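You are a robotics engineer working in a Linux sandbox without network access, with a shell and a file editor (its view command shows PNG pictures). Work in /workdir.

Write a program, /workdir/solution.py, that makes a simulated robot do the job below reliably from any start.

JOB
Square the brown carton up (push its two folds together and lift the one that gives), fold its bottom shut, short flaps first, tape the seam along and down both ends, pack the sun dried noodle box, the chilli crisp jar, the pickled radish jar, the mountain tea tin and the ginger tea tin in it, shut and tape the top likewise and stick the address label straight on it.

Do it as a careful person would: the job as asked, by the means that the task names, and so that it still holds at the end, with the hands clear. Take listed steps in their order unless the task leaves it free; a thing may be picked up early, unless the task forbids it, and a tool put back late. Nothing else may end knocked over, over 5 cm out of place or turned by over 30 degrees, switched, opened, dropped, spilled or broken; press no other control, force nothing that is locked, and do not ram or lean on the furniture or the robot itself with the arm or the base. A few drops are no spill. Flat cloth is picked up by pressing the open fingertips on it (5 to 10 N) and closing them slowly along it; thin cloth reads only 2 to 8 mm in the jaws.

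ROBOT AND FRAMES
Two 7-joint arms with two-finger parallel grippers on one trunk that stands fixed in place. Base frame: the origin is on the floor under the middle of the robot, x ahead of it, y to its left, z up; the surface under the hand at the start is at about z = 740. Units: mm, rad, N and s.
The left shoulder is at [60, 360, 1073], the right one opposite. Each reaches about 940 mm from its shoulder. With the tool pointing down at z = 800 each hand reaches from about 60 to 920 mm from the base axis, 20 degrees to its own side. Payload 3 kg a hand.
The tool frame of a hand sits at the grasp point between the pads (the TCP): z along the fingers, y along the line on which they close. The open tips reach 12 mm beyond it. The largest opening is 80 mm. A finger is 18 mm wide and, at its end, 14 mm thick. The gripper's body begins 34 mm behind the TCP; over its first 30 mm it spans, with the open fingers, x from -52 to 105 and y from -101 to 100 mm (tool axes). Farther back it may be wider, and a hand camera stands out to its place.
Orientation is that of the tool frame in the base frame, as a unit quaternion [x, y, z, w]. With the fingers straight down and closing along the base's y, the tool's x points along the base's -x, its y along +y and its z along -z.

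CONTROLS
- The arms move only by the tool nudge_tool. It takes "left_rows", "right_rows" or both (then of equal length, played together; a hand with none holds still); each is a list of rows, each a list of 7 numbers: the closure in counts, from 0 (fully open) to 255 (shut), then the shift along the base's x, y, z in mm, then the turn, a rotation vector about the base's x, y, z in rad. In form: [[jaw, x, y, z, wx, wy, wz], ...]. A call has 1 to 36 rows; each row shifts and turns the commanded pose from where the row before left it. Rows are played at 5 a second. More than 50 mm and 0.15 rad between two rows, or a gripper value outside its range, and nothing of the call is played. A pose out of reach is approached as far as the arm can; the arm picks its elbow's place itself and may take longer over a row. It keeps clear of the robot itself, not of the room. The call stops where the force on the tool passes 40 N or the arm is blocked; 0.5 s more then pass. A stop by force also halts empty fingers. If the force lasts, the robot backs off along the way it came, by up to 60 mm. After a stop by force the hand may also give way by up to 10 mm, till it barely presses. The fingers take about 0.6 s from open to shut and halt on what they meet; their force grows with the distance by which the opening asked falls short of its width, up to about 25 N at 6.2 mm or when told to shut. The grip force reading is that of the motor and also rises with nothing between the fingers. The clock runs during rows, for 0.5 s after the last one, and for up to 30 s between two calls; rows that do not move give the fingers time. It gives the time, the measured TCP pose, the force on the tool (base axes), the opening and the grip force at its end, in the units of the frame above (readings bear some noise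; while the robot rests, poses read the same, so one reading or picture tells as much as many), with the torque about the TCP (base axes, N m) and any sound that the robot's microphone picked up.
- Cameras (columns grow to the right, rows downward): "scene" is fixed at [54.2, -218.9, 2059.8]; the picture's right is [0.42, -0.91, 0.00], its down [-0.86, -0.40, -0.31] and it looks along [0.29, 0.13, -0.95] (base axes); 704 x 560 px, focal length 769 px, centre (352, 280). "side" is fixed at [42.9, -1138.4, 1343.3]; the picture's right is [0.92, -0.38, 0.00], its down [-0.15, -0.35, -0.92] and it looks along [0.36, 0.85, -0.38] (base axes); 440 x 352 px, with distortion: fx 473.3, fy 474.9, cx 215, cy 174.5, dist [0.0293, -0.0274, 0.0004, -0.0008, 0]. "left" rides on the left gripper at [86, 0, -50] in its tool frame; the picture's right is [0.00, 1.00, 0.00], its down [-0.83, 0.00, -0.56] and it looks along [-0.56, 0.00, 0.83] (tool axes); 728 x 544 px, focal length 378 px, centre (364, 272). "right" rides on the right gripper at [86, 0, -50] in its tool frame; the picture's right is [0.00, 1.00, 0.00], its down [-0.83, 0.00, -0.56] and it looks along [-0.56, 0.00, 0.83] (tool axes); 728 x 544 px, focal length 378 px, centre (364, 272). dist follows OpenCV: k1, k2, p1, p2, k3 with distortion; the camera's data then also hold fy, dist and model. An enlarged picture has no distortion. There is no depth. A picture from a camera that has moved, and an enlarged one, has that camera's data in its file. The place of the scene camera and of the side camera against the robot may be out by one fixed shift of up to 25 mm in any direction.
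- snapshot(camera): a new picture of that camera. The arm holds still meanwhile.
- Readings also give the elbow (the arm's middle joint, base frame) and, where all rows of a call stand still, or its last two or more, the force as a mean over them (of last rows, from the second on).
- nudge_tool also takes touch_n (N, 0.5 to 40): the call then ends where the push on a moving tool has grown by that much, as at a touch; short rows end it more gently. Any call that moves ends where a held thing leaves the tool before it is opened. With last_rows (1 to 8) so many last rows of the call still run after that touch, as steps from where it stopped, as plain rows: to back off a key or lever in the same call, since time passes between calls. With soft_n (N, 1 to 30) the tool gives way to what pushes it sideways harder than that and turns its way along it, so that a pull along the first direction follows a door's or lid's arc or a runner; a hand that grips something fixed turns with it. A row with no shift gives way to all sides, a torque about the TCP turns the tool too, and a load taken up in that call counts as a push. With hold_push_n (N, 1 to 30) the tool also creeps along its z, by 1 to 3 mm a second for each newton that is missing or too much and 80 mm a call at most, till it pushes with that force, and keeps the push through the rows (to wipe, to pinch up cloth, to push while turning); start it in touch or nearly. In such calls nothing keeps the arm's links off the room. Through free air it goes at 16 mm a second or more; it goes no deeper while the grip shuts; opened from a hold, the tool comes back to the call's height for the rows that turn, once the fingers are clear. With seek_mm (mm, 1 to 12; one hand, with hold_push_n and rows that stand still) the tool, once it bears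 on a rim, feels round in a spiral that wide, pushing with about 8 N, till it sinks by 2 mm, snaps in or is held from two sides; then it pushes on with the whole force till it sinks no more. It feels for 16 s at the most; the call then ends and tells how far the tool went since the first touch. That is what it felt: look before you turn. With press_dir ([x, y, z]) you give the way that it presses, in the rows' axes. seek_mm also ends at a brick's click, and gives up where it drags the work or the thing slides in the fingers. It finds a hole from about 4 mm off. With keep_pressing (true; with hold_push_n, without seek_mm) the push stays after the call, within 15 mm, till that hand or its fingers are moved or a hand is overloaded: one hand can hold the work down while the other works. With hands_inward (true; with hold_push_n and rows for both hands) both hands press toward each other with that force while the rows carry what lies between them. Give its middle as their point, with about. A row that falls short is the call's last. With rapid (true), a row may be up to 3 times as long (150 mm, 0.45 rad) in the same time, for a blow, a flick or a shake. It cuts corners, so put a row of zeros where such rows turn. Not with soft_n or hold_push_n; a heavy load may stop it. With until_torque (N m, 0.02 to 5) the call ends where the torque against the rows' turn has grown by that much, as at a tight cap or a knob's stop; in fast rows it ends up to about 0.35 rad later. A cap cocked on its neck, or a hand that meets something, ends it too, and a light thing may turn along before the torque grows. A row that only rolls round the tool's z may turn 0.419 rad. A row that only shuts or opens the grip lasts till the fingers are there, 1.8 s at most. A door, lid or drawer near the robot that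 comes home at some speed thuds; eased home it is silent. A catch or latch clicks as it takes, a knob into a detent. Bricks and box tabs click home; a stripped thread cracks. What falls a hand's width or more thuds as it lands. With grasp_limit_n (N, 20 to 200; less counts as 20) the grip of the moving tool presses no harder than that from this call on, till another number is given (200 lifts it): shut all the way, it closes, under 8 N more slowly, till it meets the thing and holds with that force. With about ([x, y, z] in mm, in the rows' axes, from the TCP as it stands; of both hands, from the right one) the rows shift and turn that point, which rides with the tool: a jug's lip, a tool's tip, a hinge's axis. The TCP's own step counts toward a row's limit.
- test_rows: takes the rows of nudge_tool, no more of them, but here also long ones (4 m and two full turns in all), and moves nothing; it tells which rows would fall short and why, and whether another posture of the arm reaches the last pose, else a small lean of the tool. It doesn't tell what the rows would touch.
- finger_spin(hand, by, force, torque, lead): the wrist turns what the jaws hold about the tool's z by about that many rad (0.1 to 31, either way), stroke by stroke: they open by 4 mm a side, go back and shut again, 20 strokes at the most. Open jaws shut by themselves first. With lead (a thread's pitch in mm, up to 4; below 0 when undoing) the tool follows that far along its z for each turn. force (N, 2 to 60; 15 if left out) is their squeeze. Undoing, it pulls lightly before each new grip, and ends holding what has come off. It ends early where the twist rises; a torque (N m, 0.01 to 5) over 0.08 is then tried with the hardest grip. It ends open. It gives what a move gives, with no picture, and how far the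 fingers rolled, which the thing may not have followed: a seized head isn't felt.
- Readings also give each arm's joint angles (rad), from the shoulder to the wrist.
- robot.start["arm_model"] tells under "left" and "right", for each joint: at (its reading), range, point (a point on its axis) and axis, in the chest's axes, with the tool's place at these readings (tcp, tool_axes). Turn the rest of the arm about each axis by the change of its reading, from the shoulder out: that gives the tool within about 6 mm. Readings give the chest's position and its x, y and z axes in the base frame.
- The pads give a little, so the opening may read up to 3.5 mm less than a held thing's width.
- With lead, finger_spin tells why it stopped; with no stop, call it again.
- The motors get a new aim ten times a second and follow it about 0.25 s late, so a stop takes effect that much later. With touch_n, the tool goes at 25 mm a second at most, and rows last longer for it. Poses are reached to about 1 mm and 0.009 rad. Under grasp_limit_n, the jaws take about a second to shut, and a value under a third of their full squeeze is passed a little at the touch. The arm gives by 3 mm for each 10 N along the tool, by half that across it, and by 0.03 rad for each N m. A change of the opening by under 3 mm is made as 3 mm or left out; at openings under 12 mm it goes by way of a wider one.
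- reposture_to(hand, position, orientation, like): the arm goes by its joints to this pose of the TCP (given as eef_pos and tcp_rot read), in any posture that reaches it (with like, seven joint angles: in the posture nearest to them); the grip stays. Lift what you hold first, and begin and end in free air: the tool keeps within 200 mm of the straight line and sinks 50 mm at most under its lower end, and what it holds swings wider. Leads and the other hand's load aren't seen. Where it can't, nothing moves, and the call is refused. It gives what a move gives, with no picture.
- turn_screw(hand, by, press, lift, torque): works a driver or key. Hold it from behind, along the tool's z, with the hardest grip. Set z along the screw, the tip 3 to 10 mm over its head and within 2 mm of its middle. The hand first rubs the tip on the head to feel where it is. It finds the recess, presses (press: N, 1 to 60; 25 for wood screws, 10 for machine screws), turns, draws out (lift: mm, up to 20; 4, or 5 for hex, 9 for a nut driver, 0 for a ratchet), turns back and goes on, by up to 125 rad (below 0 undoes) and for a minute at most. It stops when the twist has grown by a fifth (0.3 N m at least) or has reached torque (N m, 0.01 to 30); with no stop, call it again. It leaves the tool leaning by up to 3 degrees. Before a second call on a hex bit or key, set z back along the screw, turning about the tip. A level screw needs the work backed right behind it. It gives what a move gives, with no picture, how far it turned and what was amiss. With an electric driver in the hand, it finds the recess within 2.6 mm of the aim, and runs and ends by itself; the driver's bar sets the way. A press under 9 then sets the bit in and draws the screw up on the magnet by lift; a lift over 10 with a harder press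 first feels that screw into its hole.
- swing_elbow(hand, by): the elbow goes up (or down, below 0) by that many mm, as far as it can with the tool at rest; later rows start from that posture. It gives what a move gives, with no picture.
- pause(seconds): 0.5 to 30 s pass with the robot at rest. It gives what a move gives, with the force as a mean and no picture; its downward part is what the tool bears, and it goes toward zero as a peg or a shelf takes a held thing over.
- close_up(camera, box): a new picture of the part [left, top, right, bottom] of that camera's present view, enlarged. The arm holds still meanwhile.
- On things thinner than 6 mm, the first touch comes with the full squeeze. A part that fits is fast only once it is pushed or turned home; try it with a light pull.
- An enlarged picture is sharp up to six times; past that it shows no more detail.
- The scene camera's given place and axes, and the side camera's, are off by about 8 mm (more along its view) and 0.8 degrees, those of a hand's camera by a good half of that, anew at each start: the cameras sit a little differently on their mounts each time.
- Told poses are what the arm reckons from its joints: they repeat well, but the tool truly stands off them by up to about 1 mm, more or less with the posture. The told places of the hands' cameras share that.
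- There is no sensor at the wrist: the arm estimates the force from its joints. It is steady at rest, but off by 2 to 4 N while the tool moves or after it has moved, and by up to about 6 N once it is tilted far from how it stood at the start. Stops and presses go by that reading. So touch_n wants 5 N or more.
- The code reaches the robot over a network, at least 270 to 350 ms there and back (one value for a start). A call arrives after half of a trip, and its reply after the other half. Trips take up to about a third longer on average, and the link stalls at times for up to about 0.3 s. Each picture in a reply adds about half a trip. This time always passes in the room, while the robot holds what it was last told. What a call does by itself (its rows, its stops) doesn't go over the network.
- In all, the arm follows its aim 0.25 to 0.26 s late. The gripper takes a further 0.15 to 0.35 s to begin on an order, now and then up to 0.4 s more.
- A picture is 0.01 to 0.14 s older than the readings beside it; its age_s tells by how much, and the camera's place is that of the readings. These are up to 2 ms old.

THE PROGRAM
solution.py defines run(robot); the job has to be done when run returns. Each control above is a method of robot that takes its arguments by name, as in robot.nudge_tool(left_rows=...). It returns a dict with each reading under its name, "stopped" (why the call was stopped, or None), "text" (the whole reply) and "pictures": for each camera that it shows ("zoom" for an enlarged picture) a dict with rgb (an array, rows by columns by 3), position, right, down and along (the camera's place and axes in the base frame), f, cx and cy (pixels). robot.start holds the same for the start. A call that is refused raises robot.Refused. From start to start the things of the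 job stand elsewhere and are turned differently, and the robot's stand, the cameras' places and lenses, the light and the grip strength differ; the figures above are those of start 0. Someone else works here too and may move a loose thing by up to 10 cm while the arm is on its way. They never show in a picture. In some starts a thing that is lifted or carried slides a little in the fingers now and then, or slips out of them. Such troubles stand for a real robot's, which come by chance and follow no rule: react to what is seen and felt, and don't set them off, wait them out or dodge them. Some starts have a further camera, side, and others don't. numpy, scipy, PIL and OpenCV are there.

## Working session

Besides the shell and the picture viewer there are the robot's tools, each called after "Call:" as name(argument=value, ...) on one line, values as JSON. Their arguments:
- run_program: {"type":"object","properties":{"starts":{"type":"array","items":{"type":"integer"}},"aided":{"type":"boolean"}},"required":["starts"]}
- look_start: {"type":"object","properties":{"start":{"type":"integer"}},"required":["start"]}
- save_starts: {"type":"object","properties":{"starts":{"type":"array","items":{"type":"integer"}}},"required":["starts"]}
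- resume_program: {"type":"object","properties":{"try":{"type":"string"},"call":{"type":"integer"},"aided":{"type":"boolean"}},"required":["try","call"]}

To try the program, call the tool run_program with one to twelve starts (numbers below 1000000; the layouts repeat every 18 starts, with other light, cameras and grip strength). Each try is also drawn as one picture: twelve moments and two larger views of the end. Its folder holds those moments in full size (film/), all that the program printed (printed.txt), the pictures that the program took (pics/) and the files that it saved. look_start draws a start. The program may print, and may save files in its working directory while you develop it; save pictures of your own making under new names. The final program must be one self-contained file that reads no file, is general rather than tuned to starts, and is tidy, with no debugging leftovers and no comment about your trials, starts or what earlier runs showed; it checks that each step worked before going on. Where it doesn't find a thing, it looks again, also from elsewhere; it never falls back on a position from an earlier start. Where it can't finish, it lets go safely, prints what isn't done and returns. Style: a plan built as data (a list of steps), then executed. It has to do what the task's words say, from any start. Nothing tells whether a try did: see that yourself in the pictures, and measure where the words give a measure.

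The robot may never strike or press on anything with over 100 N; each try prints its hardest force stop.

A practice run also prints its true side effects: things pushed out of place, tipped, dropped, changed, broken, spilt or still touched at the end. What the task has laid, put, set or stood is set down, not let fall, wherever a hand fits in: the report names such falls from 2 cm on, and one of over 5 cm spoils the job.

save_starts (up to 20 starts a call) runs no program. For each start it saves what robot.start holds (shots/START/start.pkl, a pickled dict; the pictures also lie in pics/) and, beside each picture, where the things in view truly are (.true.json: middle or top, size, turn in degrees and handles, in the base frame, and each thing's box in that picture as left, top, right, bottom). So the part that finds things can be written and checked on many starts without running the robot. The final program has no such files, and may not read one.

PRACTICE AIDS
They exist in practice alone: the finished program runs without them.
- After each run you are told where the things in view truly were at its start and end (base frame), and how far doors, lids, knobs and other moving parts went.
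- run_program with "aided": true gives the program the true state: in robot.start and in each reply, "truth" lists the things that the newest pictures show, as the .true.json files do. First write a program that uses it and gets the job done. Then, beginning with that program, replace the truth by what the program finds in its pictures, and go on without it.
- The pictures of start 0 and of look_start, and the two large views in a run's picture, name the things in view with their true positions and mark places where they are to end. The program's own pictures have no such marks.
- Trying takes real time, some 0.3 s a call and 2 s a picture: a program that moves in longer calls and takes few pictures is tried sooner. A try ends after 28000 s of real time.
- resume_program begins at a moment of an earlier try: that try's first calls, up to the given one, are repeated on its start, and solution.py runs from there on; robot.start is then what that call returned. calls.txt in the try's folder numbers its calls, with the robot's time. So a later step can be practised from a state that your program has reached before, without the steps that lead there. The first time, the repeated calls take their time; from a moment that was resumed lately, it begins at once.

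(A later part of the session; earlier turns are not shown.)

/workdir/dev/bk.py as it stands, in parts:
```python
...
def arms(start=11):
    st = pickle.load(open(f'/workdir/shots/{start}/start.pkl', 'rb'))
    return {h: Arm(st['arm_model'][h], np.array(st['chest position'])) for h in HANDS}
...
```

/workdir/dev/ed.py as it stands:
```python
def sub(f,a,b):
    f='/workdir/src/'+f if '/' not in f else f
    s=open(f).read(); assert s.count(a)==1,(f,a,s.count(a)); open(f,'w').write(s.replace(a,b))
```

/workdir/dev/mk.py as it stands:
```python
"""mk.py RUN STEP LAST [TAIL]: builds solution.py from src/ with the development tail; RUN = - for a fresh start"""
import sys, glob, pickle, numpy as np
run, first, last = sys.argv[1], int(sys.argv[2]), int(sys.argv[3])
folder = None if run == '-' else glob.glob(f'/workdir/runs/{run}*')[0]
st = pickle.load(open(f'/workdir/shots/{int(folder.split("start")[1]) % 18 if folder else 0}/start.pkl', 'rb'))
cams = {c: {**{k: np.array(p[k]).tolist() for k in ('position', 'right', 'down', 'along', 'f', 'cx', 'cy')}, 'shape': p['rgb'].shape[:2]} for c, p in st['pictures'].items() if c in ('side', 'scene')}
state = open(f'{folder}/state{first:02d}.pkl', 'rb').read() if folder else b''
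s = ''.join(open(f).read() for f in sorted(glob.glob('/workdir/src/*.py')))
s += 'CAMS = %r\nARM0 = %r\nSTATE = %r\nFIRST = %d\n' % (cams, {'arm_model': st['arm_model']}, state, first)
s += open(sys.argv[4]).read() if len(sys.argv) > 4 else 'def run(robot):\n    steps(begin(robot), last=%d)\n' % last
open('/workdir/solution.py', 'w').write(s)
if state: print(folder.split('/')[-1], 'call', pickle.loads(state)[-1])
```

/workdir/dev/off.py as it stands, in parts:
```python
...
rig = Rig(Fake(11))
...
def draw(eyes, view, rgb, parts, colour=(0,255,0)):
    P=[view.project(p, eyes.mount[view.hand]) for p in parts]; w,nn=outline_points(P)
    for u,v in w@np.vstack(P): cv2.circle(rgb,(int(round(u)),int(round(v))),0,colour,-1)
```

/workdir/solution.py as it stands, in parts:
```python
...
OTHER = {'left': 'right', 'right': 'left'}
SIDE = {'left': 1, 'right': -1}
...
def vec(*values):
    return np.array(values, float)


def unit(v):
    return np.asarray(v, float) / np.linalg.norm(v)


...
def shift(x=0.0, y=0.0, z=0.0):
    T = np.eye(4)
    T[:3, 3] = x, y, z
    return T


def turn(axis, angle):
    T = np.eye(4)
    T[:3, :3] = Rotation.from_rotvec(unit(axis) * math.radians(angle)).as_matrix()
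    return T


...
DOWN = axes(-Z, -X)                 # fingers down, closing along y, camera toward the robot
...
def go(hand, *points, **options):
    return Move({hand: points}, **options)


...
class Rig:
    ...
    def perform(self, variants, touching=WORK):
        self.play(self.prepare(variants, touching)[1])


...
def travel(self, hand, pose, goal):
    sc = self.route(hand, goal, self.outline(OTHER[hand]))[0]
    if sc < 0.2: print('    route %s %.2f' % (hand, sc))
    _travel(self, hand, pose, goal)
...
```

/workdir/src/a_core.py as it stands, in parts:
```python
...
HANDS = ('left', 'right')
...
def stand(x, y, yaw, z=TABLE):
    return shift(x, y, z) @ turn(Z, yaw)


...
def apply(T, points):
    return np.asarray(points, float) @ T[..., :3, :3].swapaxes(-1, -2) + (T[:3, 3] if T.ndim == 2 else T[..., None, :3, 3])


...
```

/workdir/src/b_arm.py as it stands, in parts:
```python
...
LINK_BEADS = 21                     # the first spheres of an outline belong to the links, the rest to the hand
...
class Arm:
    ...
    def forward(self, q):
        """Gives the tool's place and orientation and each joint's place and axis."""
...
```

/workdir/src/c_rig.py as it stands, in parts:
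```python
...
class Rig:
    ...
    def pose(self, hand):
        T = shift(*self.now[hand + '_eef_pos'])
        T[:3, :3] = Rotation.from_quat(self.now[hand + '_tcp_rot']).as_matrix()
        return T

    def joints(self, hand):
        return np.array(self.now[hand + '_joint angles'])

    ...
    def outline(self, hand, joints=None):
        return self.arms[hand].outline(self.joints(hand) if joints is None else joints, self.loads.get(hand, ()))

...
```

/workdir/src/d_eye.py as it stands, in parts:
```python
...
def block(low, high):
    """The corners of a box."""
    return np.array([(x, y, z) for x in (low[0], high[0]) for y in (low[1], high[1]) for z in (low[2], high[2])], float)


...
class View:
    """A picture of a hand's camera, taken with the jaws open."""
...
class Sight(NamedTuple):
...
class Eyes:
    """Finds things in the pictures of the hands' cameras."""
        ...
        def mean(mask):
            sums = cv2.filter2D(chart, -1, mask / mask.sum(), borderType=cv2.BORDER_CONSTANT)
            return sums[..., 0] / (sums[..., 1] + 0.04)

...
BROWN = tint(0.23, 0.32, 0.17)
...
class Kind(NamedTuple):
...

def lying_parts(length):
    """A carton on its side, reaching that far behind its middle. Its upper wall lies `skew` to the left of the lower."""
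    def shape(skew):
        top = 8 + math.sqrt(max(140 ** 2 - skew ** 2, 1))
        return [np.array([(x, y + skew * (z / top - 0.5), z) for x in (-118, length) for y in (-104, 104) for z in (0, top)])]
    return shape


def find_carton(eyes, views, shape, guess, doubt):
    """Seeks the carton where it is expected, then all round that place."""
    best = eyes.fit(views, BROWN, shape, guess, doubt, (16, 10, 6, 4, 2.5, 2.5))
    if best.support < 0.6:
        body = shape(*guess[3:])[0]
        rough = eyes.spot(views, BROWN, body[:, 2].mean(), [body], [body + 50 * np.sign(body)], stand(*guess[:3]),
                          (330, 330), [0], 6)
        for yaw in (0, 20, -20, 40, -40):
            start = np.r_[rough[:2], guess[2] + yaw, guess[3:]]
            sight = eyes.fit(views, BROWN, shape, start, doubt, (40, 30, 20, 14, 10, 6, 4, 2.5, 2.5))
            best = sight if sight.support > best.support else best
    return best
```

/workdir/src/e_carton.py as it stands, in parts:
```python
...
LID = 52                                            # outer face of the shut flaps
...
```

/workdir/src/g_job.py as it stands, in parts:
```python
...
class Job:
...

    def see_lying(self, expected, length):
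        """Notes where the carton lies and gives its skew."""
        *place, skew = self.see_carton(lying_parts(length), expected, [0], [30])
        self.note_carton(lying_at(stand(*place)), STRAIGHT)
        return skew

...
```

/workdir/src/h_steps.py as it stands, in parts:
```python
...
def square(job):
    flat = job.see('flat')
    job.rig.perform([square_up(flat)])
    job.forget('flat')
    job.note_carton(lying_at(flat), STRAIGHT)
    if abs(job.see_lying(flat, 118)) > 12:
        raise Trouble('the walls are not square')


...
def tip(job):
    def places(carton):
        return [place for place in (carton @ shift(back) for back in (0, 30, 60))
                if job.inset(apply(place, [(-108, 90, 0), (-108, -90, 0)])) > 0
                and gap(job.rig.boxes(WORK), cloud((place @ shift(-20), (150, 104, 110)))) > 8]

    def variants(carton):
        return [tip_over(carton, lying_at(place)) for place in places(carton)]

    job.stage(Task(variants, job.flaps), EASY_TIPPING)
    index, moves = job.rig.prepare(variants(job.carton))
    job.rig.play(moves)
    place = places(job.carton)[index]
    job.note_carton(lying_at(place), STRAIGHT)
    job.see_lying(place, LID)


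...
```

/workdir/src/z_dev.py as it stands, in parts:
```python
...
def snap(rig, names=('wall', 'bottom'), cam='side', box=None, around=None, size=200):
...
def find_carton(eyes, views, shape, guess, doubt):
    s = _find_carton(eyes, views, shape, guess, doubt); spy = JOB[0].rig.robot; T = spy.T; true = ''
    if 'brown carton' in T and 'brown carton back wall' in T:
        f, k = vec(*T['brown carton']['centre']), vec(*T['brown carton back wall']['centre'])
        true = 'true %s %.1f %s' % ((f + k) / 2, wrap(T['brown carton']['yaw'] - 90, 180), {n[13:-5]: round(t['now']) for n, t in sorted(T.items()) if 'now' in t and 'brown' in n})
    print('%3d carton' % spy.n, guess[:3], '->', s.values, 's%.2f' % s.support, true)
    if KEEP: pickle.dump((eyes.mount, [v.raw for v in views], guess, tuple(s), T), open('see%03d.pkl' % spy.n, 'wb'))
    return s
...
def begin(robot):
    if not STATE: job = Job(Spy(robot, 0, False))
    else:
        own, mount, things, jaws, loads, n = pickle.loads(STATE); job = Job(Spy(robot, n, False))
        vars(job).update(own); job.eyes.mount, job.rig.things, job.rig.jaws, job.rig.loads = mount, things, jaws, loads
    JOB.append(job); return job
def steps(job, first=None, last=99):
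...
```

```bash
cd /workdir; cat > dev/see.py <<'E'
"""see.py FILE SHAPE: redraws a saved fit of the carton"""
exec(open('/workdir/dev/off.py').read())
def load(f):
    mount, raws, guess, s, T = pickle.load(open(f,'rb')); eyes=Eyes(); eyes.mount=mount
    pics=[(h,{**p,'rgb':cv2.imdecode(p['rgb'],1)}) for h,p in raws]
    return eyes,[View(h,p) for h,p in pics],[p['rgb'] for h,p in pics],guess,Sight(*s),T
def show(eyes,V,rgbs,shape,values,out='/workdir/pics/m.png',tone=False):
    ims=[]
    for v,rgb in zip(V,rgbs):
        rgb=rgb.copy() if not tone else np.uint8(np.dstack([BROWN(v.tone)*200]*3)); parts=[apply(stand(*values[:3]),p) for p in shape(*values[3:])]; draw(eyes,v,rgb,parts); ims.append(rgb[:430,:,::-1])
    while len(ims)%2: ims.append(ims[0]*0)
    cv2.imwrite(out,np.vstack([np.hstack(ims[k:k+2]) for k in range(0,len(ims),2)]))
if __name__=='__main__':
    eyes,V,rgbs,guess,s,T=load(sys.argv[1]); shape=eval(sys.argv[2]); s=find_carton(eyes,V,shape,guess,np.r_[30,30,15,[20]*(len(guess)-3)]); print(s)
    show(eyes,V,rgbs,shape,s.values,tone=len(sys.argv)>3)
E
python3 dev/see.py runs/092*/see267.pkl "lying_parts(118)"
```

```text
Sight(values=array([430.3, -71.3,  -0.4,  15.6]), support=np.float64(0.605080831408776))
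```

View /workdir/pics/m.png

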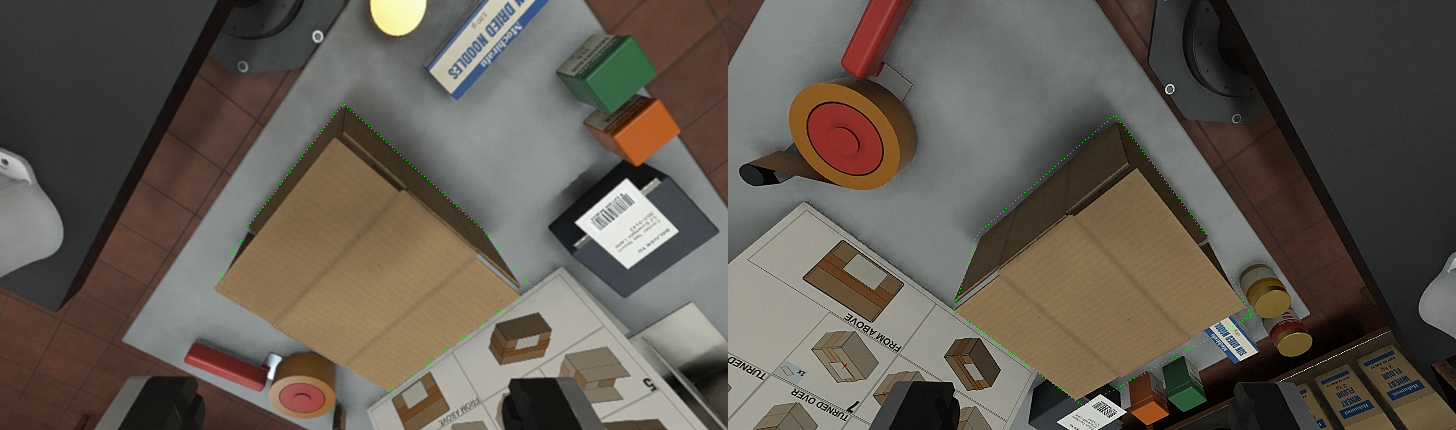

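```bash
cd /workdir; python3 - <<'E'
exec(open('/workdir/dev/ed.py').read())
s=open('src/d_eye.py').read(); old=s[s.index("def lying_parts"):s.index("def find_carton")]
sub('d_eye.py',old,'''def lying_parts(shut):
    """A carton on its side, with its far end shut or open. Its upper wall lies `skew` to the left of the lower."""
    def shape(skew):
        shear = np.array([X, Y, (0, skew / 147, math.sqrt(max(1 - (skew / 140) ** 2, 0.01)))])
        return [part @ shear - skew / 2 * Y for part in parts]

    parts = [block((-46, -103.5, 0), (46, 103.5, 147)), block((-118, -98, 0), (52 if shut else 118, 98, 147)),
             block((-115, -103.5, 5), (46 if shut else 115, 103.5, 142))]
    return shape


''')
sub('g_job.py',"def see_lying(self, expected, length):","def see_lying(self, expected, shut):")
sub('g_job.py',"lying_parts(length)","lying_parts(shut)")
sub('h_steps.py',"see_lying(flat, 118)","see_lying(flat, False)")
sub('h_steps.py',"see_lying(place, LID)","see_lying(place, True)")
E
python3 dev/see.py runs/092*/see267.pkl "lying_parts(False)"; python3 dev/see.py runs/091*/see269.pkl "lying_parts(False)"; python3 dev/see.py runs/092*/see267.pkl "lying_parts(False)" 1
```

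```text
Sight(values=array([430.5, -73.4,  -0.4,   8.4]), support=np.float64(0.6666666666666666))
Sight(values=array([430.2, -75.6,   1.1,  23.2]), support=np.float64(0.24175824175824176))
Sight(values=array([430.5, -73.4,  -0.4,   8.4]), support=np.float64(0.6666666666666666))
```

View /workdir/pics/m.png

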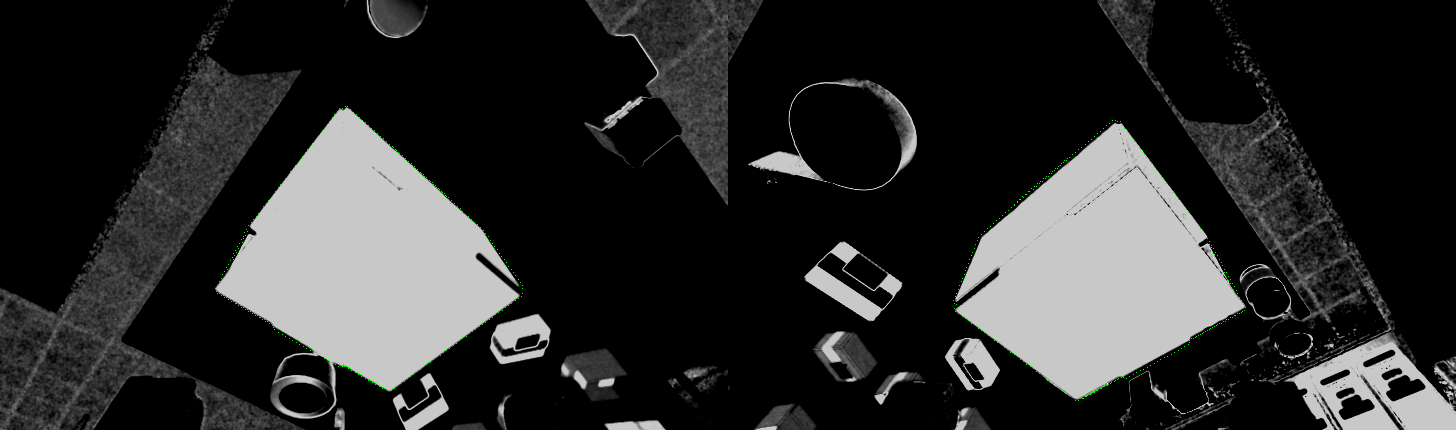

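```bash
cd /workdir; python3 - <<'E'
exec(open('/workdir/dev/ed.py').read())
sub('d_eye.py',"block((-115, -103.5, 5), (46 if shut else 115, 103.5, 142))","block((-115, -103.5, 8), (46 if shut else 115, 103.5, 139))")
sub('h_steps.py',"False)) > 12","False)) > 20")
E
cat > /tmp/t.py <<'E'
def run(robot):
    job = begin(robot)
    if steps(job, last=6): job.rig.robot.loud=False; steps(job, 7, 11)
E
python3 dev/mk.py 090 6 6 /tmp/t.py
```

```text
090_start11 call 213
```

Call:
resume_program(try="090_start11", call=213, aided=true)

```text
start 11: the program ran to its end; ended at 856 s after 189 calls; force stops 0; side effects: gp gun is still touched; picture: runs/093_start11/film.png
truly, at the start (base frame, mm): brown carton middle [378.0, -52.0, 742.0], turned -90.0 degrees; sun dried noodle box middle [630.0, -45.0, 760.0], turned -90.0 degrees; brown carton inside top [336.0, -52.0, 813.0], turned -90.0 degrees; chilli crisp jar middle [311.0, 208.0, 772.0], turned -33.0 degrees; pickled radish jar middle [332.0, 110.0, 772.0], turned 99.0 degrees; mountain tea tin middle [460.0, 184.0, 774.0], turned -88.0 degrees; ginger tea tin middle [518.0, 116.0, 774.0], turned -79.0 degrees; address label middle [625.0, 143.0, 815.0], turned -86.0 degrees; carton leaflet middle [774.0, -150.0, 873.0], turned -90.0 degrees; brown carton back top flap middle [462.0, -192.0, 751.0], turned to 0.0 degrees (shut 90.0, open 0.0); red tape gun middle [500.0, -369.0, 769.0], turned 7.0 degrees; brown carton right top flap middle [458.0, -222.0, 744.0], turned to -0.0 degrees (shut 90.0, open 0.0); brown carton front top flap middle [461.0, -52.0, 742.0], turned to 0.0 degrees (shut 90.0, open 0.0); brown carton left top flap middle [457.0, -22.0, 748.0], turned to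 0.0 degrees (shut 90.0, open 0.0); brown carton back wall middle [378.0, -192.0, 751.0], turned to 178.0 degrees (shut 90.0, open 0.0); brown carton right wall middle [378.0, -222.0, 744.0], turned to 2.0 degrees (shut 90.0, open 0.0)
truly, at the end (base frame, mm): brown carton middle [330.0, -187.0, 859.0], turned -90.0 degrees; sun dried noodle box middle [373.0, 166.0, 760.0], turned -90.0 degrees; brown carton inside top [402.0, -187.0, 901.0], turned -90.0 degrees; chilli crisp jar middle [303.0, 217.0, 772.0], turned -33.0 degrees; pickled radish jar middle [294.0, 127.0, 772.0], turned 99.0 degrees; mountain tea tin middle [485.0, 217.0, 774.0], turned -90.0 degrees; ginger tea tin middle [552.0, 208.0, 774.0], turned -90.0 degrees; address label middle [625.0, 143.0, 815.0], turned -86.0 degrees; red tape gun middle [403.0, -41.0, 1055.0], turned -86.0 degrees; brown carton front bottom flap middle [366.0, -187.0, 907.0], turned to 90.4 degrees (shut 90.0, open 0.0); brown carton right bottom flap middle [401.0, -252.0, 903.0], turned to 90.0 degrees (shut 90.0, open 0.0); brown carton right wall middle [402.0, -288.0, 859.0], turned to 90.9 degrees (shut 90.0, open 0.0); brown carton back bottom flap middle [438.0, -185.0, 907.0], turned to 90.2 degrees (shut 90.0, open 0.0); brown carton left bottom flap middle [403.0, -120.0, 903.0], turned to 90.0 degrees (shut 90.0, open 0.0); brown carton front top flap middle [331.0, -187.0, 775.0], turned to 1.1 degrees (shut 90.0, open 0.0); brown carton right top flap middle [402.0, -288.0, 779.0], turned to -0.0 degrees (shut 90.0, open 0.0)
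truly, parts that move: brown carton back top flap turns from 90 (shut) to 0 (open) degrees: 0 at the start, 0 to 1.5 on the way, 1.4 at the end; brown carton right top flap turns from 90 (shut) to 0 (open) degrees: -0 at the start, -0 to -0 on the way, -0 at the end; brown carton front top flap turns from 90 (shut) to 0 (open) degrees: 0 at the start, -0.2 to 1.2 on the way, 1.1 at the end; brown carton left top flap turns from 90 (shut) to 0 (open) degrees: 0 at the start, 0 to 0 on the way, -0 at the end; brown carton back wall turns from 90 (shut) to 0 (open) degrees: 178 at the start, 45.2 to 178 on the way, 89.1 at the end; brown carton right wall turns from 90 (shut) to 0 (open) degrees: 2 at the start, 2 to 134.8 on the way, 90.9 at the end; brown carton left bottom flap turns from 90 (shut) to 0 (open) degrees: 0 at the start, 0 to 112.8 on the way, 90 at the end; brown carton left wall turns from 90 (shut) to 0 (open) degrees: 2 at the start, 2 to 134.8 on the way, 90 at the end
== 6 square the carton up (call 213)
222 track: noodle box moved 20; noodle box off -21 -0 -0
257 track: noodle box (unseen) off -21 -0 -0
257 carton [429.7 -81.9   0.1] -> [431.8 -73.3   0.2   6.1] s0.78 true [432.  -74.  813.5] 0.0 {'back bottom': 0, 'back top': 0, 'back': 88, 'left bottom': 0, 'left top': 0, 'left': 92, 'right bottom': 0, 'right top': 0, 'right': 92}
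== end (call 257)
== 7 stand it bottom up (call 257)
279 track: noodle box (unseen) off -21 -0 -0
279 carton [ 440. -160.  -15.] -> [ 443.  -158.8  -15.    -5.8    4.2   -3.9    1.2] s0.61 true [ 440. -162.  859.] -15.0 {'back bottom': 0, 'back': 92, 'front bottom': 0, 'front top': 0, 'left bottom': 0, 'left': 88, 'right bottom': 0, 'right top': 0, 'right': 88}
== 8 fold the short bottom flaps (call 279)
305 track: noodle box (unseen) off -21 -0 -0
305 carton [ 443.  -158.8  -15. ] -> [ 441.6 -164.7  -14.7  -54.2  -57.9   -4.1    2.5] s0.60 true [ 440. -162.  859.] -15.0 {'back bottom': 0, 'back': 91, 'front bottom': 0, 'front top': 1, 'left bottom': 67, 'left': 89, 'right bottom': 66, 'right top': 0, 'right': 89}
== 9 fold the long bottom flaps (call 305)
346 track: noodle box (unseen) off -21 -0 -0
346 carton [ 441.6 -164.7  -14.7] -> [ 447.4 -163.5  -14.1  -85.2  -83.2 -124.6  -41.6] s0.62 true [ 447. -166.  859.] -14.0 {'back bottom': 50, 'back': 93, 'front bottom': 41, 'front top': 1, 'left bottom': 88, 'left': 87, 'right bottom': 88, 'right top': 0, 'right': 87}
== 10 tape the bottom (call 346)
369 track: noodle box (unseen) off -21 -0 -0
369 track: chilli jar moved 116; chilli jar off 53 -103 0
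369 carton [ 400. -185.    0.] -> [ 402.9 -187.8    0.1  -85.5  -84.8 -104.5  -39.4] s0.69 true [ 402. -185.  859.] 0.0 {'back bottom': 48, 'back': 90, 'front bottom': 40, 'left bottom': 87, 'left top': 0, 'left': 90, 'right bottom': 86, 'right top': 0, 'right': 90}
    score 0.12 #0
397 r [ 403   41 1034] F[ 2  4 -2] w23 heard: rip, rip
399 r [ 403  -53 1098] F[ 1  4 14] w22 heard: rip
401 l [ 290 -251  960] F[-1  0 -1] w49 left hand out of reach, approached as far as the arm can: row 6 (row 6: the arm would meet the other arm; short by 16.0 mm and 0.0 rad)
TROUBLE out of reach
402 SNAP
```

```bash
cd /workdir; cat > /tmp/t.py <<'E'
def run(robot):
    job = begin(robot); rig = job.rig
    print({h: rig.joints(h).round(3).tolist() for h in HANDS}, {h: rig.pose(h)[:3,3] for h in HANDS}, rig.now['left_elbow'], rig.now['right_elbow'])
    a, b = rig.outline('left'), rig.outline('right')
    g = np.linalg.norm(a[0][:, None] - b[0][None], axis=-1) - a[1][:, None] - b[1]
    for k in np.argsort(g.ravel())[:6]: print(np.unravel_index(k, g.shape), g.ravel()[k])
    snap(rig, ('zzz',), 'side'); snap(rig, ('zzz',), 'scene')
E
python3 dev/mk.py 093 10 10 /tmp/t.py; sed -n 380,402p runs/093*/calls.txt | tr '\n' ';'; grep -rn "other arm" runs/*/printed.txt | cut -c1-220 | head
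```

```text
093_start11 call 346
380 805.7 s reposture_to;381 807.5 s reposture_to;382 810.0 s reposture_to;383 812.3 s reposture_to;384 813.4 s nudge_tool;385 814.9 s nudge_tool;386 816.4 s nudge_tool;387 818.6 s nudge_tool;388 821.6 s nudge_tool;389 822.6 s nudge_tool;390 825.2 s reposture_to;391 827.4 s reposture_to;392 829.9 s reposture_to;393 831.3 s reposture_to;394 832.4 s nudge_tool;395 833.4 s nudge_tool;396 837.6 s nudge_tool;397 842.3 s nudge_tool;398 845.7 s nudge_tool;399 850.5 s nudge_tool;400 852.1 s nudge_tool;401 854.8 s nudge_tool;402 855.2 s snapshot;runs/005_start11/printed.txt:16:    >> left hand out of reach, approached as far as the arm can: row 9 (row 9: the arm would meet the other arm; short by 32.0 mm and 0.0 rad)
runs/034_start11/printed.txt:25:    >> left hand out of reach, approached as far as the arm can: row 3 (row 3: the arm would meet the other arm; short by 7.0 mm and 0.0 rad)
runs/037_start11/printed.txt:7:    >> left hand out of reach, approached as far as the arm can: row 4 (row 4: the arm would meet the other arm; short by 5.0 mm and 0.0 rad)
runs/037_start11/printed.txt:11:    >> left hand out of reach, approached as far as the arm can: row 2 (row 2: the arm would meet the other arm; short by 3.0 mm and 0.0 rad)
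runs/037_start11/printed.txt:14:    >> left hand out of reach, approached as far as the arm can: row 1 (row 1: the arm would meet the other arm; short by 5.0 mm and 0.0 rad)
runs/037_start11/printed.txt:19:    >> left hand out of reach, approached as far as the arm can: row 1 (row 1: the arm would meet the other arm; short by 6.0 mm and 0.0 rad)
runs/037_start11/printed.txt:24:    >> left hand out of reach, approached as far as the arm can: row 1 (row 1: the arm would meet the other arm; short by 6.0 mm and 0.0 rad)
runs/037_start11/printed.txt:29:    >> left hand out of reach, approached as far as the arm can: row 1 (row 1: the arm would meet the other arm; short by 6.0 mm and 0.0 rad)
runs/038_start11/printed.txt:1:D [[0.243, -0.016, 0.157, 1.916, -0.379, 1.744, -2.423], [1.819, 0.976, -1.545, 1.747, 0.374, 1.745, 1.81], 0, ["right hand out of reach, approached as far as the arm can: row 5 (row 5: the
runs/038_start11/printed.txt:3:D [[1.477, -1.292, -0.873, 2.648, -1.206, 1.395, -1.391], [1.691, 1.482, -1.787, 1.663, 0.923, 2.272, 2.002], 0, ["left hand out of reach, approached as far as the arm can: row 1 (row 1: th
```

Call:
resume_program(try="093_start11", call=401, aided=true)

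```text
start 11: the program ran to its end; ended at 856 s after 2 calls; force stops 0; side effects: gp gun is still touched; picture: runs/094_start11/film.png
truly, at the start (base frame, mm): brown carton middle [378.0, -52.0, 742.0], turned -90.0 degrees; sun dried noodle box middle [630.0, -45.0, 760.0], turned -90.0 degrees; brown carton inside top [336.0, -52.0, 813.0], turned -90.0 degrees; chilli crisp jar middle [311.0, 208.0, 772.0], turned -33.0 degrees; pickled radish jar middle [332.0, 110.0, 772.0], turned 99.0 degrees; mountain tea tin middle [460.0, 184.0, 774.0], turned -88.0 degrees; ginger tea tin middle [518.0, 116.0, 774.0], turned -79.0 degrees; address label middle [625.0, 143.0, 815.0], turned -86.0 degrees; carton leaflet middle [774.0, -150.0, 873.0], turned -90.0 degrees; brown carton back top flap middle [462.0, -192.0, 751.0], turned to 0.0 degrees (shut 90.0, open 0.0); red tape gun middle [500.0, -369.0, 769.0], turned 7.0 degrees; brown carton right top flap middle [458.0, -222.0, 744.0], turned to -0.0 degrees (shut 90.0, open 0.0); brown carton front top flap middle [461.0, -52.0, 742.0], turned to 0.0 degrees (shut 90.0, open 0.0); brown carton left top flap middle [457.0, -22.0, 748.0], turned to 0.0 degrees (shut 90.0, open 0.0); brown carton back wall middle [378.0, -192.0, 751.0], turned to 178.0 degrees (shut 90.0, open 0.0); brown carton right wall middle [378.0, -222.0, 744.0], turned to 2.0 degrees (shut 90.0, open 0.0)
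truly, at the end (base frame, mm): brown carton middle [330.0, -187.0, 859.0], turned -90.0 degrees; sun dried noodle box middle [373.0, 166.0, 760.0], turned -90.0 degrees; brown carton inside top [402.0, -187.0, 901.0], turned -90.0 degrees; chilli crisp jar middle [303.0, 217.0, 772.0], turned -33.0 degrees; pickled radish jar middle [294.0, 127.0, 772.0], turned 99.0 degrees; mountain tea tin middle [485.0, 217.0, 774.0], turned -90.0 degrees; ginger tea tin middle [552.0, 208.0, 774.0], turned -90.0 degrees; address label middle [625.0, 143.0, 815.0], turned -86.0 degrees; red tape gun middle [403.0, -41.0, 1055.0], turned -86.0 degrees; brown carton front bottom flap middle [366.0, -187.0, 907.0], turned to 90.4 degrees (shut 90.0, open 0.0); brown carton right bottom flap middle [401.0, -252.0, 903.0], turned to 90.0 degrees (shut 90.0, open 0.0); brown carton right wall middle [402.0, -288.0, 859.0], turned to 90.9 degrees (shut 90.0, open 0.0); brown carton back bottom flap middle [438.0, -185.0, 907.0], turned to 90.2 degrees (shut 90.0, open 0.0); brown carton left bottom flap middle [403.0, -120.0, 903.0], turned to 90.0 degrees (shut 90.0, open 0.0); brown carton front top flap middle [331.0, -187.0, 775.0], turned to 1.1 degrees (shut 90.0, open 0.0); brown carton right top flap middle [402.0, -288.0, 779.0], turned to -0.0 degrees (shut 90.0, open 0.0)
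truly, parts that move: brown carton back top flap turns from 90 (shut) to 0 (open) degrees: 0 at the start, 0 to 1.5 on the way, 1.4 at the end; brown carton right top flap turns from 90 (shut) to 0 (open) degrees: -0 at the start, -0 to -0 on the way, -0 at the end; brown carton front top flap turns from 90 (shut) to 0 (open) degrees: 0 at the start, -0.2 to 1.2 on the way, 1.1 at the end; brown carton left top flap turns from 90 (shut) to 0 (open) degrees: 0 at the start, 0 to 0 on the way, -0 at the end; brown carton back wall turns from 90 (shut) to 0 (open) degrees: 178 at the start, 45.2 to 178 on the way, 89.1 at the end; brown carton right wall turns from 90 (shut) to 0 (open) degrees: 2 at the start, 2 to 134.8 on the way, 90.9 at the end; brown carton left bottom flap turns from 90 (shut) to 0 (open) degrees: 0 at the start, 0 to 112.8 on the way, 90 at the end; brown carton left wall turns from 90 (shut) to 0 (open) degrees: 2 at the start, 2 to 134.8 on the way, 90 at the end
{'left': [-1.023, -0.499, 2.246, 2.089, 0.522, 0.363, 0.042], 'right': [-0.494, 0.89, 1.311, 1.677, 0.154, 2.023, 1.189]} {'left': array([ 290. , -251.1,  959.8]), 'right': array([ 403.6,  -53.6, 1097.9])} [13.0, 158.7, 1325.8] [326.1, -412.1, 1254.9]
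(np.int64(30), np.int64(1)) 89.13898948573402
(np.int64(30), np.int64(0)) 91.6100451896501
(np.int64(21), np.int64(0)) 100.42715009708937
(np.int64(21), np.int64(1)) 101.2243703796295
(np.int64(31), np.int64(1)) 110.9102082369507
(np.int64(31), np.int64(0)) 115.91632295740635
347 SNAP 
348 SNAP
```

```bash
cd /workdir; grep -c "^D" runs/038*/printed.txt; grep "^D" runs/038*/printed.txt | cut -c1-330 | head -5; cat > /tmp/a.py <<'E'
exec(open('/workdir/dev/off.py').read())
import re
D=[json.loads(l[2:]) for l in open(glob.glob('/workdir/runs/038*/printed.txt')[0]) if l.startswith('D ')]
D.append([[-1.023, -0.499, 2.246, 2.089, 0.522, 0.363, 0.042],[-0.494, 0.89, 1.311, 1.677, 0.154, 2.023, 1.189],0,['other arm']])
def seg(a,b,c,d):
    P=np.linspace(a,b,40);Q=np.linspace(c,d,40); return np.linalg.norm(P[:,None]-Q[None],axis=-1).min()
for d in D:
    ql,qr=np.array(d[0]),np.array(d[1]); a,b=rig.outline('left',ql),rig.outline('right',qr)
    g=np.linalg.norm(a[0][:,None]-b[0][None],axis=-1)-a[1][:,None]-b[1]
    pts=[]
    for h,q in (('left',ql),('right',qr)):
        p,R,pl,_=rig.arms[h].forward(q); pts.append([pl[0],pl[3],pl[5],pl[6],p-103*R[:,2],p])
    M=np.array([[seg(*pts[0][i:i+2],*pts[1][k:k+2]) for k in range(5)] for i in range(5)])
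    o=np.argsort(M.ravel())[:3]
    print('meet' if any('other arm' in t for t in d[3]) else 'free',d[2],'%.0f'%g.min(),[int(i) for i in np.unravel_index(g.argmin(),g.shape)],[(divmod(int(k),5),int(M.ravel()[k])) for k in o])
E
python3 /tmp/a.py
```

```text
runs/038_start11/printed.txt:45
runs/038_start3/printed.txt:45
runs/038_start11/printed.txt:D [[0.243, -0.016, 0.157, 1.916, -0.379, 1.744, -2.423], [1.819, 0.976, -1.545, 1.747, 0.374, 1.745, 1.81], 0, ["right hand out of reach, approached as far as the arm can: row 5 (row 5: the arm would meet the other arm; short by 34.0 mm and 0.0 rad)"], [505.9, 259.7, 1134.4], [495.5, -93.6, 1063.9], 
runs/038_start11/printed.txt:D [[2.309, -1.271, -1.265, 2.239, -1.089, 1.785, -3.302], [1.813, 1.581, -2.133, 2.288, 1.592, 2.293, 2.073], 0, ["right hand out of reach, approached as far as the arm can: row 8 (row 8: joint 7 at its end (1 is at the shoulder); short by 11.0 mm and 0.017 rad)"], [425.3, 100.8, 1021.3], [436.9, -85
runs/038_start11/printed.txt:D [[1.477, -1.292, -0.873, 2.648, -1.206, 1.395, -1.391], [1.691, 1.482, -1.787, 1.663, 0.923, 2.272, 2.002], 0, ["left hand out of reach, approached as far as the arm can: row 1 (row 1: the arm would meet the other arm; short by 19.0 mm and 0.0 rad)"], [442.3, 254.9, 1117.6], [449.5, -64.9, 1012.3],
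runs/038_start11/printed.txt:D [[0.831, -0.37, -0.164, 2.775, 0.752, 0.216, -0.724], [0.497, 0.0, 0.281, 2.297, 1.148, 0.77, 0.997], 0, [], [428.0, 96.1, 1021.2], [406.6, 85.3, 1031.9], null]
runs/038_start11/printed.txt:D [[0.84, -0.246, -0.271, 2.627, -0.202, 0.319, -2.073], [0.529, -0.037, 0.094, 2.325, 0.26, 0.745, -1.044], 0, [], [472.0, 82.7, 1024.8], [477.0, -39.4, 1006.7], "stopped in row 11 (right hand): the force on the tool passed its limit at 54 N (the readings are from after the stop) (hand on the other 
meet 0 10 [30, 14] [((4, 1), 224), ((3, 1), 224), ((2, 1), 224)]
meet 0 -10 [40, 39] [((4, 4), 92), ((2, 4), 139), ((3, 4), 139)]
free 0 169 [29, 44] [((4, 4), 316), ((4, 3), 316), ((4, 2), 317)]
free 0 26 [43, 40] [((4, 4), 109), ((2, 4), 124), ((3, 4), 124)]
free 0 9 [21, 29] [((4, 4), 200), ((4, 2), 215), ((4, 3), 215)]
free 0 66 [21, 17] [((4, 2), 277), ((4, 4), 283), ((4, 3), 283)]
meet 0 -36 [39, 44] [((4, 4), 155), ((4, 3), 155), ((4, 2), 156)]
meet 255 32 [41, 29] [((2, 4), 189), ((1, 4), 189), ((1, 2), 196)]
meet 0 45 [38, 36] [((4, 4), 177), ((4, 3), 177), ((3, 3), 177)]
meet 255 -12 [36, 44] [((4, 4), 158), ((4, 2), 159), ((4, 3), 159)]
meet 255 78 [43, 41] [((4, 4), 232), ((4, 3), 232), ((4, 2), 234)]
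meet 255 11 [38, 39] [((4, 4), 108), ((2, 4), 135), ((3, 4), 135)]
meet 0 -20 [31, 40] [((4, 4), 139), ((4, 2), 141), ((4, 3), 141)]
meet 0 -13 [36, 40] [((4, 4), 197), ((3, 4), 197), ((3, 2), 197)]
meet 0 3 [20, 17] [((4, 2), 199), ((3, 2), 199), ((2, 2), 201)]
free 0 22 [37, 27] [((4, 4), 70), ((2, 4), 109), ((3, 4), 109)]
free 0 -6 [32, 40] [((4, 4), 107), ((2, 4), 157), ((3, 4), 157)]
meet 255 -60 [14, 10] [((4, 4), 85), ((1, 1), 95), ((2, 1), 95)]
meet 255 -17 [44, 36] [((4, 4), 145), ((3, 4), 145), ((2, 4), 145)]
meet 255 -10 [44, 43] [((4, 4), 117), ((4, 3), 117), ((3, 3), 117)]
meet 255 18 [37, 36] [((4, 4), 112), ((4, 2), 114), ((4, 3), 114)]
meet 255 -7 [31, 39] [((4, 4), 67), ((2, 4), 125), ((3, 4), 125)]
meet 255 12 [41, 17] [((4, 2), 223), ((3, 2), 223), ((2, 2), 224)]
free 255 10 [21, 36] [((4, 4), 155), ((4, 2), 183), ((4, 3), 183)]
free 0 7 [21, 29] [((4, 4), 168), ((4, 2), 172), ((4, 3), 172)]
meet 0 24 [43, 29] [((4, 4), 93), ((2, 4), 121), ((3, 4), 121)]
free 0 -2 [30, 36] [((4, 4), 154), ((4, 2), 171), ((4, 3), 171)]
free 0 75 [30, 12] [((4, 1), 288), ((2, 1), 291), ((3, 1), 291)]
meet 255 12 [36, 20] [((4, 2), 171), ((4, 1), 174), ((2, 2), 176)]
meet 0 -6 [40, 17] [((4, 1), 227), ((4, 2), 227), ((3, 2), 227)]
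meet 255 4 [36, 20] [((4, 4), 155), ((4, 3), 155), ((4, 2), 155)]
meet 255 -7 [40, 42] [((4, 4), 154), ((4, 3), 154), ((4, 2), 154)]
meet 0 1 [37, 36] [((4, 4), 80), ((4, 2), 95), ((4, 3), 95)]
meet 0 6 [37, 36] [((4, 4), 132), ((4, 2), 146), ((4, 3), 146)]
meet 0 -14 [40, 27] [((4, 4), 134), ((2, 4), 147), ((3, 4), 147)]
meet 255 -3 [40, 25] [((4, 4), 122), ((2, 4), 128), ((3, 4), 128)]
meet 0 7 [24, 38] [((4, 4), 52), ((4, 2), 82), ((4, 3), 82)]
meet 255 51 [30, 29] [((4, 4), 154), ((3, 4), 154), ((2, 4), 155)]
meet 0 -32 [44, 21] [((4, 4), 93), ((2, 4), 115), ((3, 4), 115)]
meet 0 -14 [44, 40] [((4, 4), 150), ((3, 4), 150), ((2, 4), 151)]
meet 0 7 [31, 29] [((4, 4), 104), ((2, 4), 141), ((3, 4), 141)]
meet 255 -7 [44, 21] [((4, 4), 107), ((2, 4), 124), ((3, 4), 124)]
meet 255 3 [39, 36] [((4, 4), 111), ((4, 2), 127), ((4, 3), 127)]
meet 0 4 [31, 37] [((4, 4), 89), ((2, 4), 116), ((3, 4), 116)]
meet 0 4 [37, 20] [((4, 4), 105), ((4, 3), 105), ((4, 2), 106)]
meet 0 89 [30, 1] [((3, 0), 211), ((4, 0), 211), ((2, 0), 211)]
```

```bash
cd /workdir; cat > /tmp/a.py <<'E'
exec(open('/workdir/dev/off.py').read())
from scipy.optimize import differential_evolution
D=[json.loads(l[2:]) for f in glob.glob('/workdir/runs/038*/printed.txt') for l in open(f) if l.startswith('D ')]
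D.append([[-1.023, -0.499, 2.246, 2.089, 0.522, 0.363, 0.042],[-0.494, 0.89, 1.311, 1.677, 0.154, 2.023, 1.189],0,['other arm']])
out=[]
for d in D:
    ql,qr=np.array(d[0]),np.array(d[1]); a,b=rig.outline('left',ql),rig.outline('right',qr)
    g=np.linalg.norm(a[0][:,None]-b[0][None],axis=-1)-a[1][:,None]-b[1]
    L=LINK_BEADS
    def best(sub,o1,o2):
        i,k=np.unravel_index(sub.argmin(),sub.shape); return '%4.0f (%d,%d)'%(sub.min(),i+o1,k+o2)
    hl=g[L:,:L] if g[L:,:L].min()<g[:L,L:].min() else g[:L,L:].T
    if any('other arm' in t for t in d[3]): out.append((hl.min(),'ll '+best(g[:L,:L],0,0)+' hl '+best(hl,L,0)+' hh '+best(g[L:,L:],L,L)+' '+[t for t in d[3] if 'other arm' in t][0][62:110]))
for o in sorted(out)[::2]+sorted(out)[-1:]: print(o[1])
E
python3 /tmp/a.py
```

```text
ll  123 (20,17) hl   -6 (40,17) hh   97 (40,41) 5 (row 5: the arm would meet the other arm; shor
ll    3 (20,17) hl    3 (41,17) hh   20 (30,43)  6 (row 6: the arm would meet the other arm; sho
ll    3 (20,17) hl    3 (42,17) hh    6 (21,36) 6 (row 6: the arm would meet the other arm; shor
ll    3 (20,17) hl    4 (41,17) hh   50 (44,44) 5 (row 5: the arm would meet the other arm; shor
ll   96 (20,20) hl    4 (37,20) hh    7 (37,41) 3 (row 3: the arm would meet the other arm; shor
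ll    5 (20,17) hl    6 (42,17) hh   59 (36,44) 6 (row 6: the arm would meet the other arm; shor
ll   12 (20,20) hl    7 (41,20) hh   10 (41,42)  5 (row 5: the arm would meet the other arm; sho
ll   13 (20,17) hl   11 (41,17) hh  -10 (28,40) 6 (row 6: the arm would meet the other arm; shor
ll   14 (20,17) hl   12 (41,17) hh   66 (21,40) 6 (row 6: the arm would meet the other arm; shor
ll   19 (20,17) hl   15 (42,17) hh   -3 (27,40) 7 (row 7: the arm would meet the other arm; shor
ll   24 (20,20) hl   17 (41,20) hh   12 (30,21) 7 (row 7: the arm would meet the other arm; shor
ll   25 (20,17) hl   19 (41,17) hh   60 (43,36) 8 (row 8: the arm would meet the other arm; shor
ll   28 (20,14) hl   20 (41,14) hh  119 (41,44) 4 (row 4: the arm would meet the other arm; shor
ll   21 (20,17) hl   23 (42,17) hh  -20 (31,40) 9 (row 9: the arm would meet the other arm; shor
ll   28 (20,20) hl   24 (41,20) hh   22 (30,29) 6 (row 6: the arm would meet the other arm; shor
ll   47 (20,20) hl   28 (43,20) hh   -8 (27,44) 5 (row 5: the arm would meet the other arm; shor
ll   38 (20,17) hl   28 (41,17) hh   59 (30,40)  5 (row 5: the arm would meet the other arm; sho
ll   83 (15,20) hl   30 (30,20) hh   25 (21,43)  2 (row 2: the arm would meet the other arm; sho
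ll   36 (20,20) hl   34 (42,20) hh    9 (22,36) 10 (row 10: the arm would meet the other arm; sh
ll   38 (20,17) hl   36 (41,17) hh    7 (31,29) 10 (row 10: the arm would meet the other arm; sh
ll   51 (20,16) hl   41 (30,20) hh  -32 (44,21) 11 (row 11: the arm would meet the other arm; sh
ll   76 (20,20) hl   43 (30,20) hh   -7 (44,21)  10 (row 10: the arm would meet the other arm; s
ll   56 (20,20) hl   46 (41,20) hh   48 (41,41)  5 (row 5: the arm would meet the other arm; sho
ll  137 (15,17) hl   48 (40,20) hh   -7 (31,39)  10 (row 10: the arm would meet the other arm; s
ll   52 (20,20) hl   49 (41,20) hh   45 (38,36)  8 (row 8: the arm would meet the other arm; sho
ll   58 (20,20) hl   51 (43,20) hh   -3 (40,25)  4 (row 4: the arm would meet the other arm; sho
ll  157 (15,20) hl   53 (29,19) hh   24 (43,29)  14 (row 14: the arm would meet the other arm; s
ll   93 (20,20) hl   57 (38,20) hh    1 (37,36) 12 (row 12: the arm would meet the other arm; sh
ll   71 (20,20) hl   58 (44,20) hh  -14 (40,27) 9 (row 9: the arm would meet the other arm; shor
ll  136 (15,17) hl   66 (37,20) hh   51 (30,29) 8 (row 8: the arm would meet the other arm; shor
ll   78 (20,20) hl   71 (43,20) hh    4 (31,37)  12 (row 12: the arm would meet the other arm; s
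ll  125 (15,20) hl   76 (36,20) hh  -10 (40,39)  12 (row 12: the arm would meet the other arm; s
ll  100 (15,20) hl   81 (38,20) hh   78 (43,41)  6 (row 6: the arm would meet the other arm; sho
ll   96 (15,20) hl   90 (38,20) hh    6 (37,36)  3 (row 3: the arm would meet the other arm; sho
ll   96 (15,20) hl   90 (38,20) hh    6 (37,36)  3 (row 3: the arm would meet the other arm; sho
```

```bash
cd /workdir; cat > /tmp/a.py <<'E'
exec(open('/workdir/dev/off.py').read())
from scipy.optimize import differential_evolution
D=[json.loads(l[2:]) for f in glob.glob('/workdir/runs/038*/printed.txt') for l in open(f) if l.startswith('D ')]
D.append([[-1.023, -0.499, 2.246, 2.089, 0.522, 0.363, 0.042],[-0.494, 0.89, 1.311, 1.677, 0.154, 2.023, 1.189],0,['other arm']])
def seg(a,b,c,d):
    P=np.linspace(a,b,30);Q=np.linspace(c,d,30); return np.linalg.norm(P[:,None]-Q[None],axis=-1).min()
Ms=[];meet=[];PP=[]
for d in D:
    pts=[]
    for h,q in (('left',np.array(d[0])),('right',np.array(d[1]))):
        p,R,pl,_=rig.arms[h].forward(q); pts.append([pl[0],pl[2],pl[3],pl[4],pl[6],p-210*R[:,2],p-103*R[:,2],p])
    M=np.array([[seg(*pts[0][i:i+2],*pts[1][k:k+2]) for k in range(7)] for i in range(7)]); Ms.append(np.minimum(M,M.T)); meet.append(any('other arm' in t for t in d[3]))
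    P=np.linalg.norm(np.array(pts[0])[:,None]-np.array(pts[1])[None],axis=-1); PP.append(np.minimum(P,P.T))
print([np.linalg.norm(a-b).round() for a,b in zip(pts[0],pts[0][1:])])
Ms=np.array(Ms);meet=np.array(meet);PP=np.array(PP); print(meet.sum(),len(meet)); print(Ms.min(0).round()); print(np.sort(Ms,0)[3].round())
for name,A,n in (('seg',Ms,7),('pt',PP,8)):
  for skip in (0,1,2,3):
    mask=np.zeros((n,n)); 
    if skip: mask[-skip:,-skip:]=1e4
    def f(r,out=False):
        g=(A-r[:,None]-r[None]+mask).min((1,2))
        if out: return g
        return np.abs(g[meet]).clip(0,40).mean()+np.clip(-g[~meet],0,40).sum()/meet.sum()
    r=differential_evolution(f,[(-50,160)]*n,seed=0,maxiter=150,popsize=15); print(name,skip,r.fun.round(1),r.x.round(),f(r.x,True)[-1].round(),np.percentile(f(r.x,True)[meet],[0,10,50,90,100]).round())
E
python3 /tmp/a.py
```

```text
[np.float64(316.0), np.float64(83.0), np.float64(393.0), np.float64(139.0), np.float64(110.0), np.float64(107.0), np.float64(103.0)]
67 91
[[372. 317. 226. 238. 229. 229. 237.]
 [317. 294. 161. 165. 174. 174. 276.]
 [226. 161.  95.  95. 119. 119. 173.]
 [238. 165.  95. 119. 114. 114.  82.]
 [229. 174. 119. 114.  92.  92.  82.]
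 [229. 174. 119. 114.  92.  92.  84.]
 [237. 276. 173.  82.  82.  84.  25.]]
[[413. 398. 390. 426. 412. 412. 443.]
 [398. 441. 356. 393. 394. 394. 399.]
 [390. 356. 210. 176. 153. 153. 176.]
 [426. 393. 176. 123. 119. 119. 107.]
 [412. 394. 153. 119. 113. 113.  96.]
 [412. 394. 153. 119. 113. 113.  97.]
 [443. 399. 176. 107.  96.  97.  67.]]
seg 0 13.9 [153. 130. 119.  72.  43.  59.  14.] 0.0 [-142.  -23.    0.   17.   43.]
seg 1 14.0 [156. 147. 116.  31. -24.  55.  73.] -0.0 [-136.  -26.    0.   20.   55.]
seg 2 13.3 [-38. 147.  60. -15. -32. 117. 140.] 1.0 [-90. -26.   0.  20.  57.]
seg 3 13.3 [ 75. 147.  56. -19. 122. -20. 144.] -3.0 [-95. -25.  -0.  19.  57.]
pt 0 13.4 [154.  27.  46. 118. -21.  60.  72.  17.] 0.0 [-55. -20.   0.  19.  42.]
pt 1 13.4 [154.   8.  47. 119. -37.  60.  72.  16.] 0.0 [-55. -20.   0.  19.  42.]
pt 2 12.8 [154.  97.  46. 119.  56.  60.  80. -23.] 0.0 [-56. -22.  -0.  19.  50.]
pt 3 12.1 [ 91. 109.  -7.  42. -20. 135. 158.   0.] 0.0 [-44. -17.   0.  23.  49.]
```

```bash
cd /workdir; cat > /tmp/t.py <<'E'
def run(robot):
    import json
    job = begin(robot); rig = job.rig; rng = np.random.default_rng(int(abs(robot.start['left_eef_pos'][0])*10)); R = robot
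    rig.things['unseen'] = [(shift(1300, 0, 700), (1680, 3000, 290))]
    def hh():
        a, b = rig.outline('left'), rig.outline('right'); g = np.linalg.norm(a[0][:, None] - b[0][None], axis=-1) - a[1][:, None] - b[1]
        return g.min()
    out = []
    for trial in range(45):
        mover = HANDS[trial % 2]; other = OTHER[mover]
        try:
            rig.busy = None
            def rand(): return turn(vec(*rng.normal(size=2), 0), rng.uniform(0, 45)) @ turn(Z, rng.uniform(-120, 120)) @ DOWN
            rig.perform([[go(other, (shift(rng.uniform(350, 550), SIDE[other] * rng.uniform(50, 350), rng.uniform(1100, 1200)) @ rand(), 0))] for _ in range(5)], ())
            rig.busy = other
            rig.perform([[go(mover, (shift(rng.uniform(280, 450), SIDE[mover] * rng.uniform(0, 200), rng.uniform(1080, 1200)) @ rand(), 0))] for _ in range(5)], ())
        except Trouble as e: continue
        c = rig.outline(other)[0][rng.choice([0, 0, 1, 2, 4, 6, 8, 10, 12, 14, 17])]
        d = c - rig.outline(mover)[0][rng.choice([17, 20, 42, 25])]; d[2] = 0; d = unit(d); n = 0
        for k in range(45):
            g = hh()
            if g < 6: break
            s = float(np.clip(g - 4, 5, 40 if g > 130 else 15)); before = rig.pose(mover)[:3, 3]
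            rig.now = R.nudge_tool(**{mover + '_rows': [[255, *(d * s), 0, 0, 0]]})
            if rig.now['stopped'] or 'out of reach' in rig.now['text']: break
        meet = 'other arm' in rig.now['text']
        out.append([rig.joints('left').tolist(), rig.joints('right').tolist(), mover, meet, g, [l for l in rig.now['text'].split('\n') if 'reach' in l]])
        rig.now = R.nudge_tool(**{mover + '_rows': [[255, *(-d * 30), 0, 0, 0]] * 3}); rig.aim = {h: rig.pose(h) for h in HANDS}
        json.dump(out, open('meet.json', 'w'))
    print(len(out), sum(o[3] for o in out))
E
python3 dev/mk.py - 0 0 /tmp/t.py; sed -i 's/if sc < 0.2: print/if sc < -9: print/' solution.py
```

```text
(no output)
```

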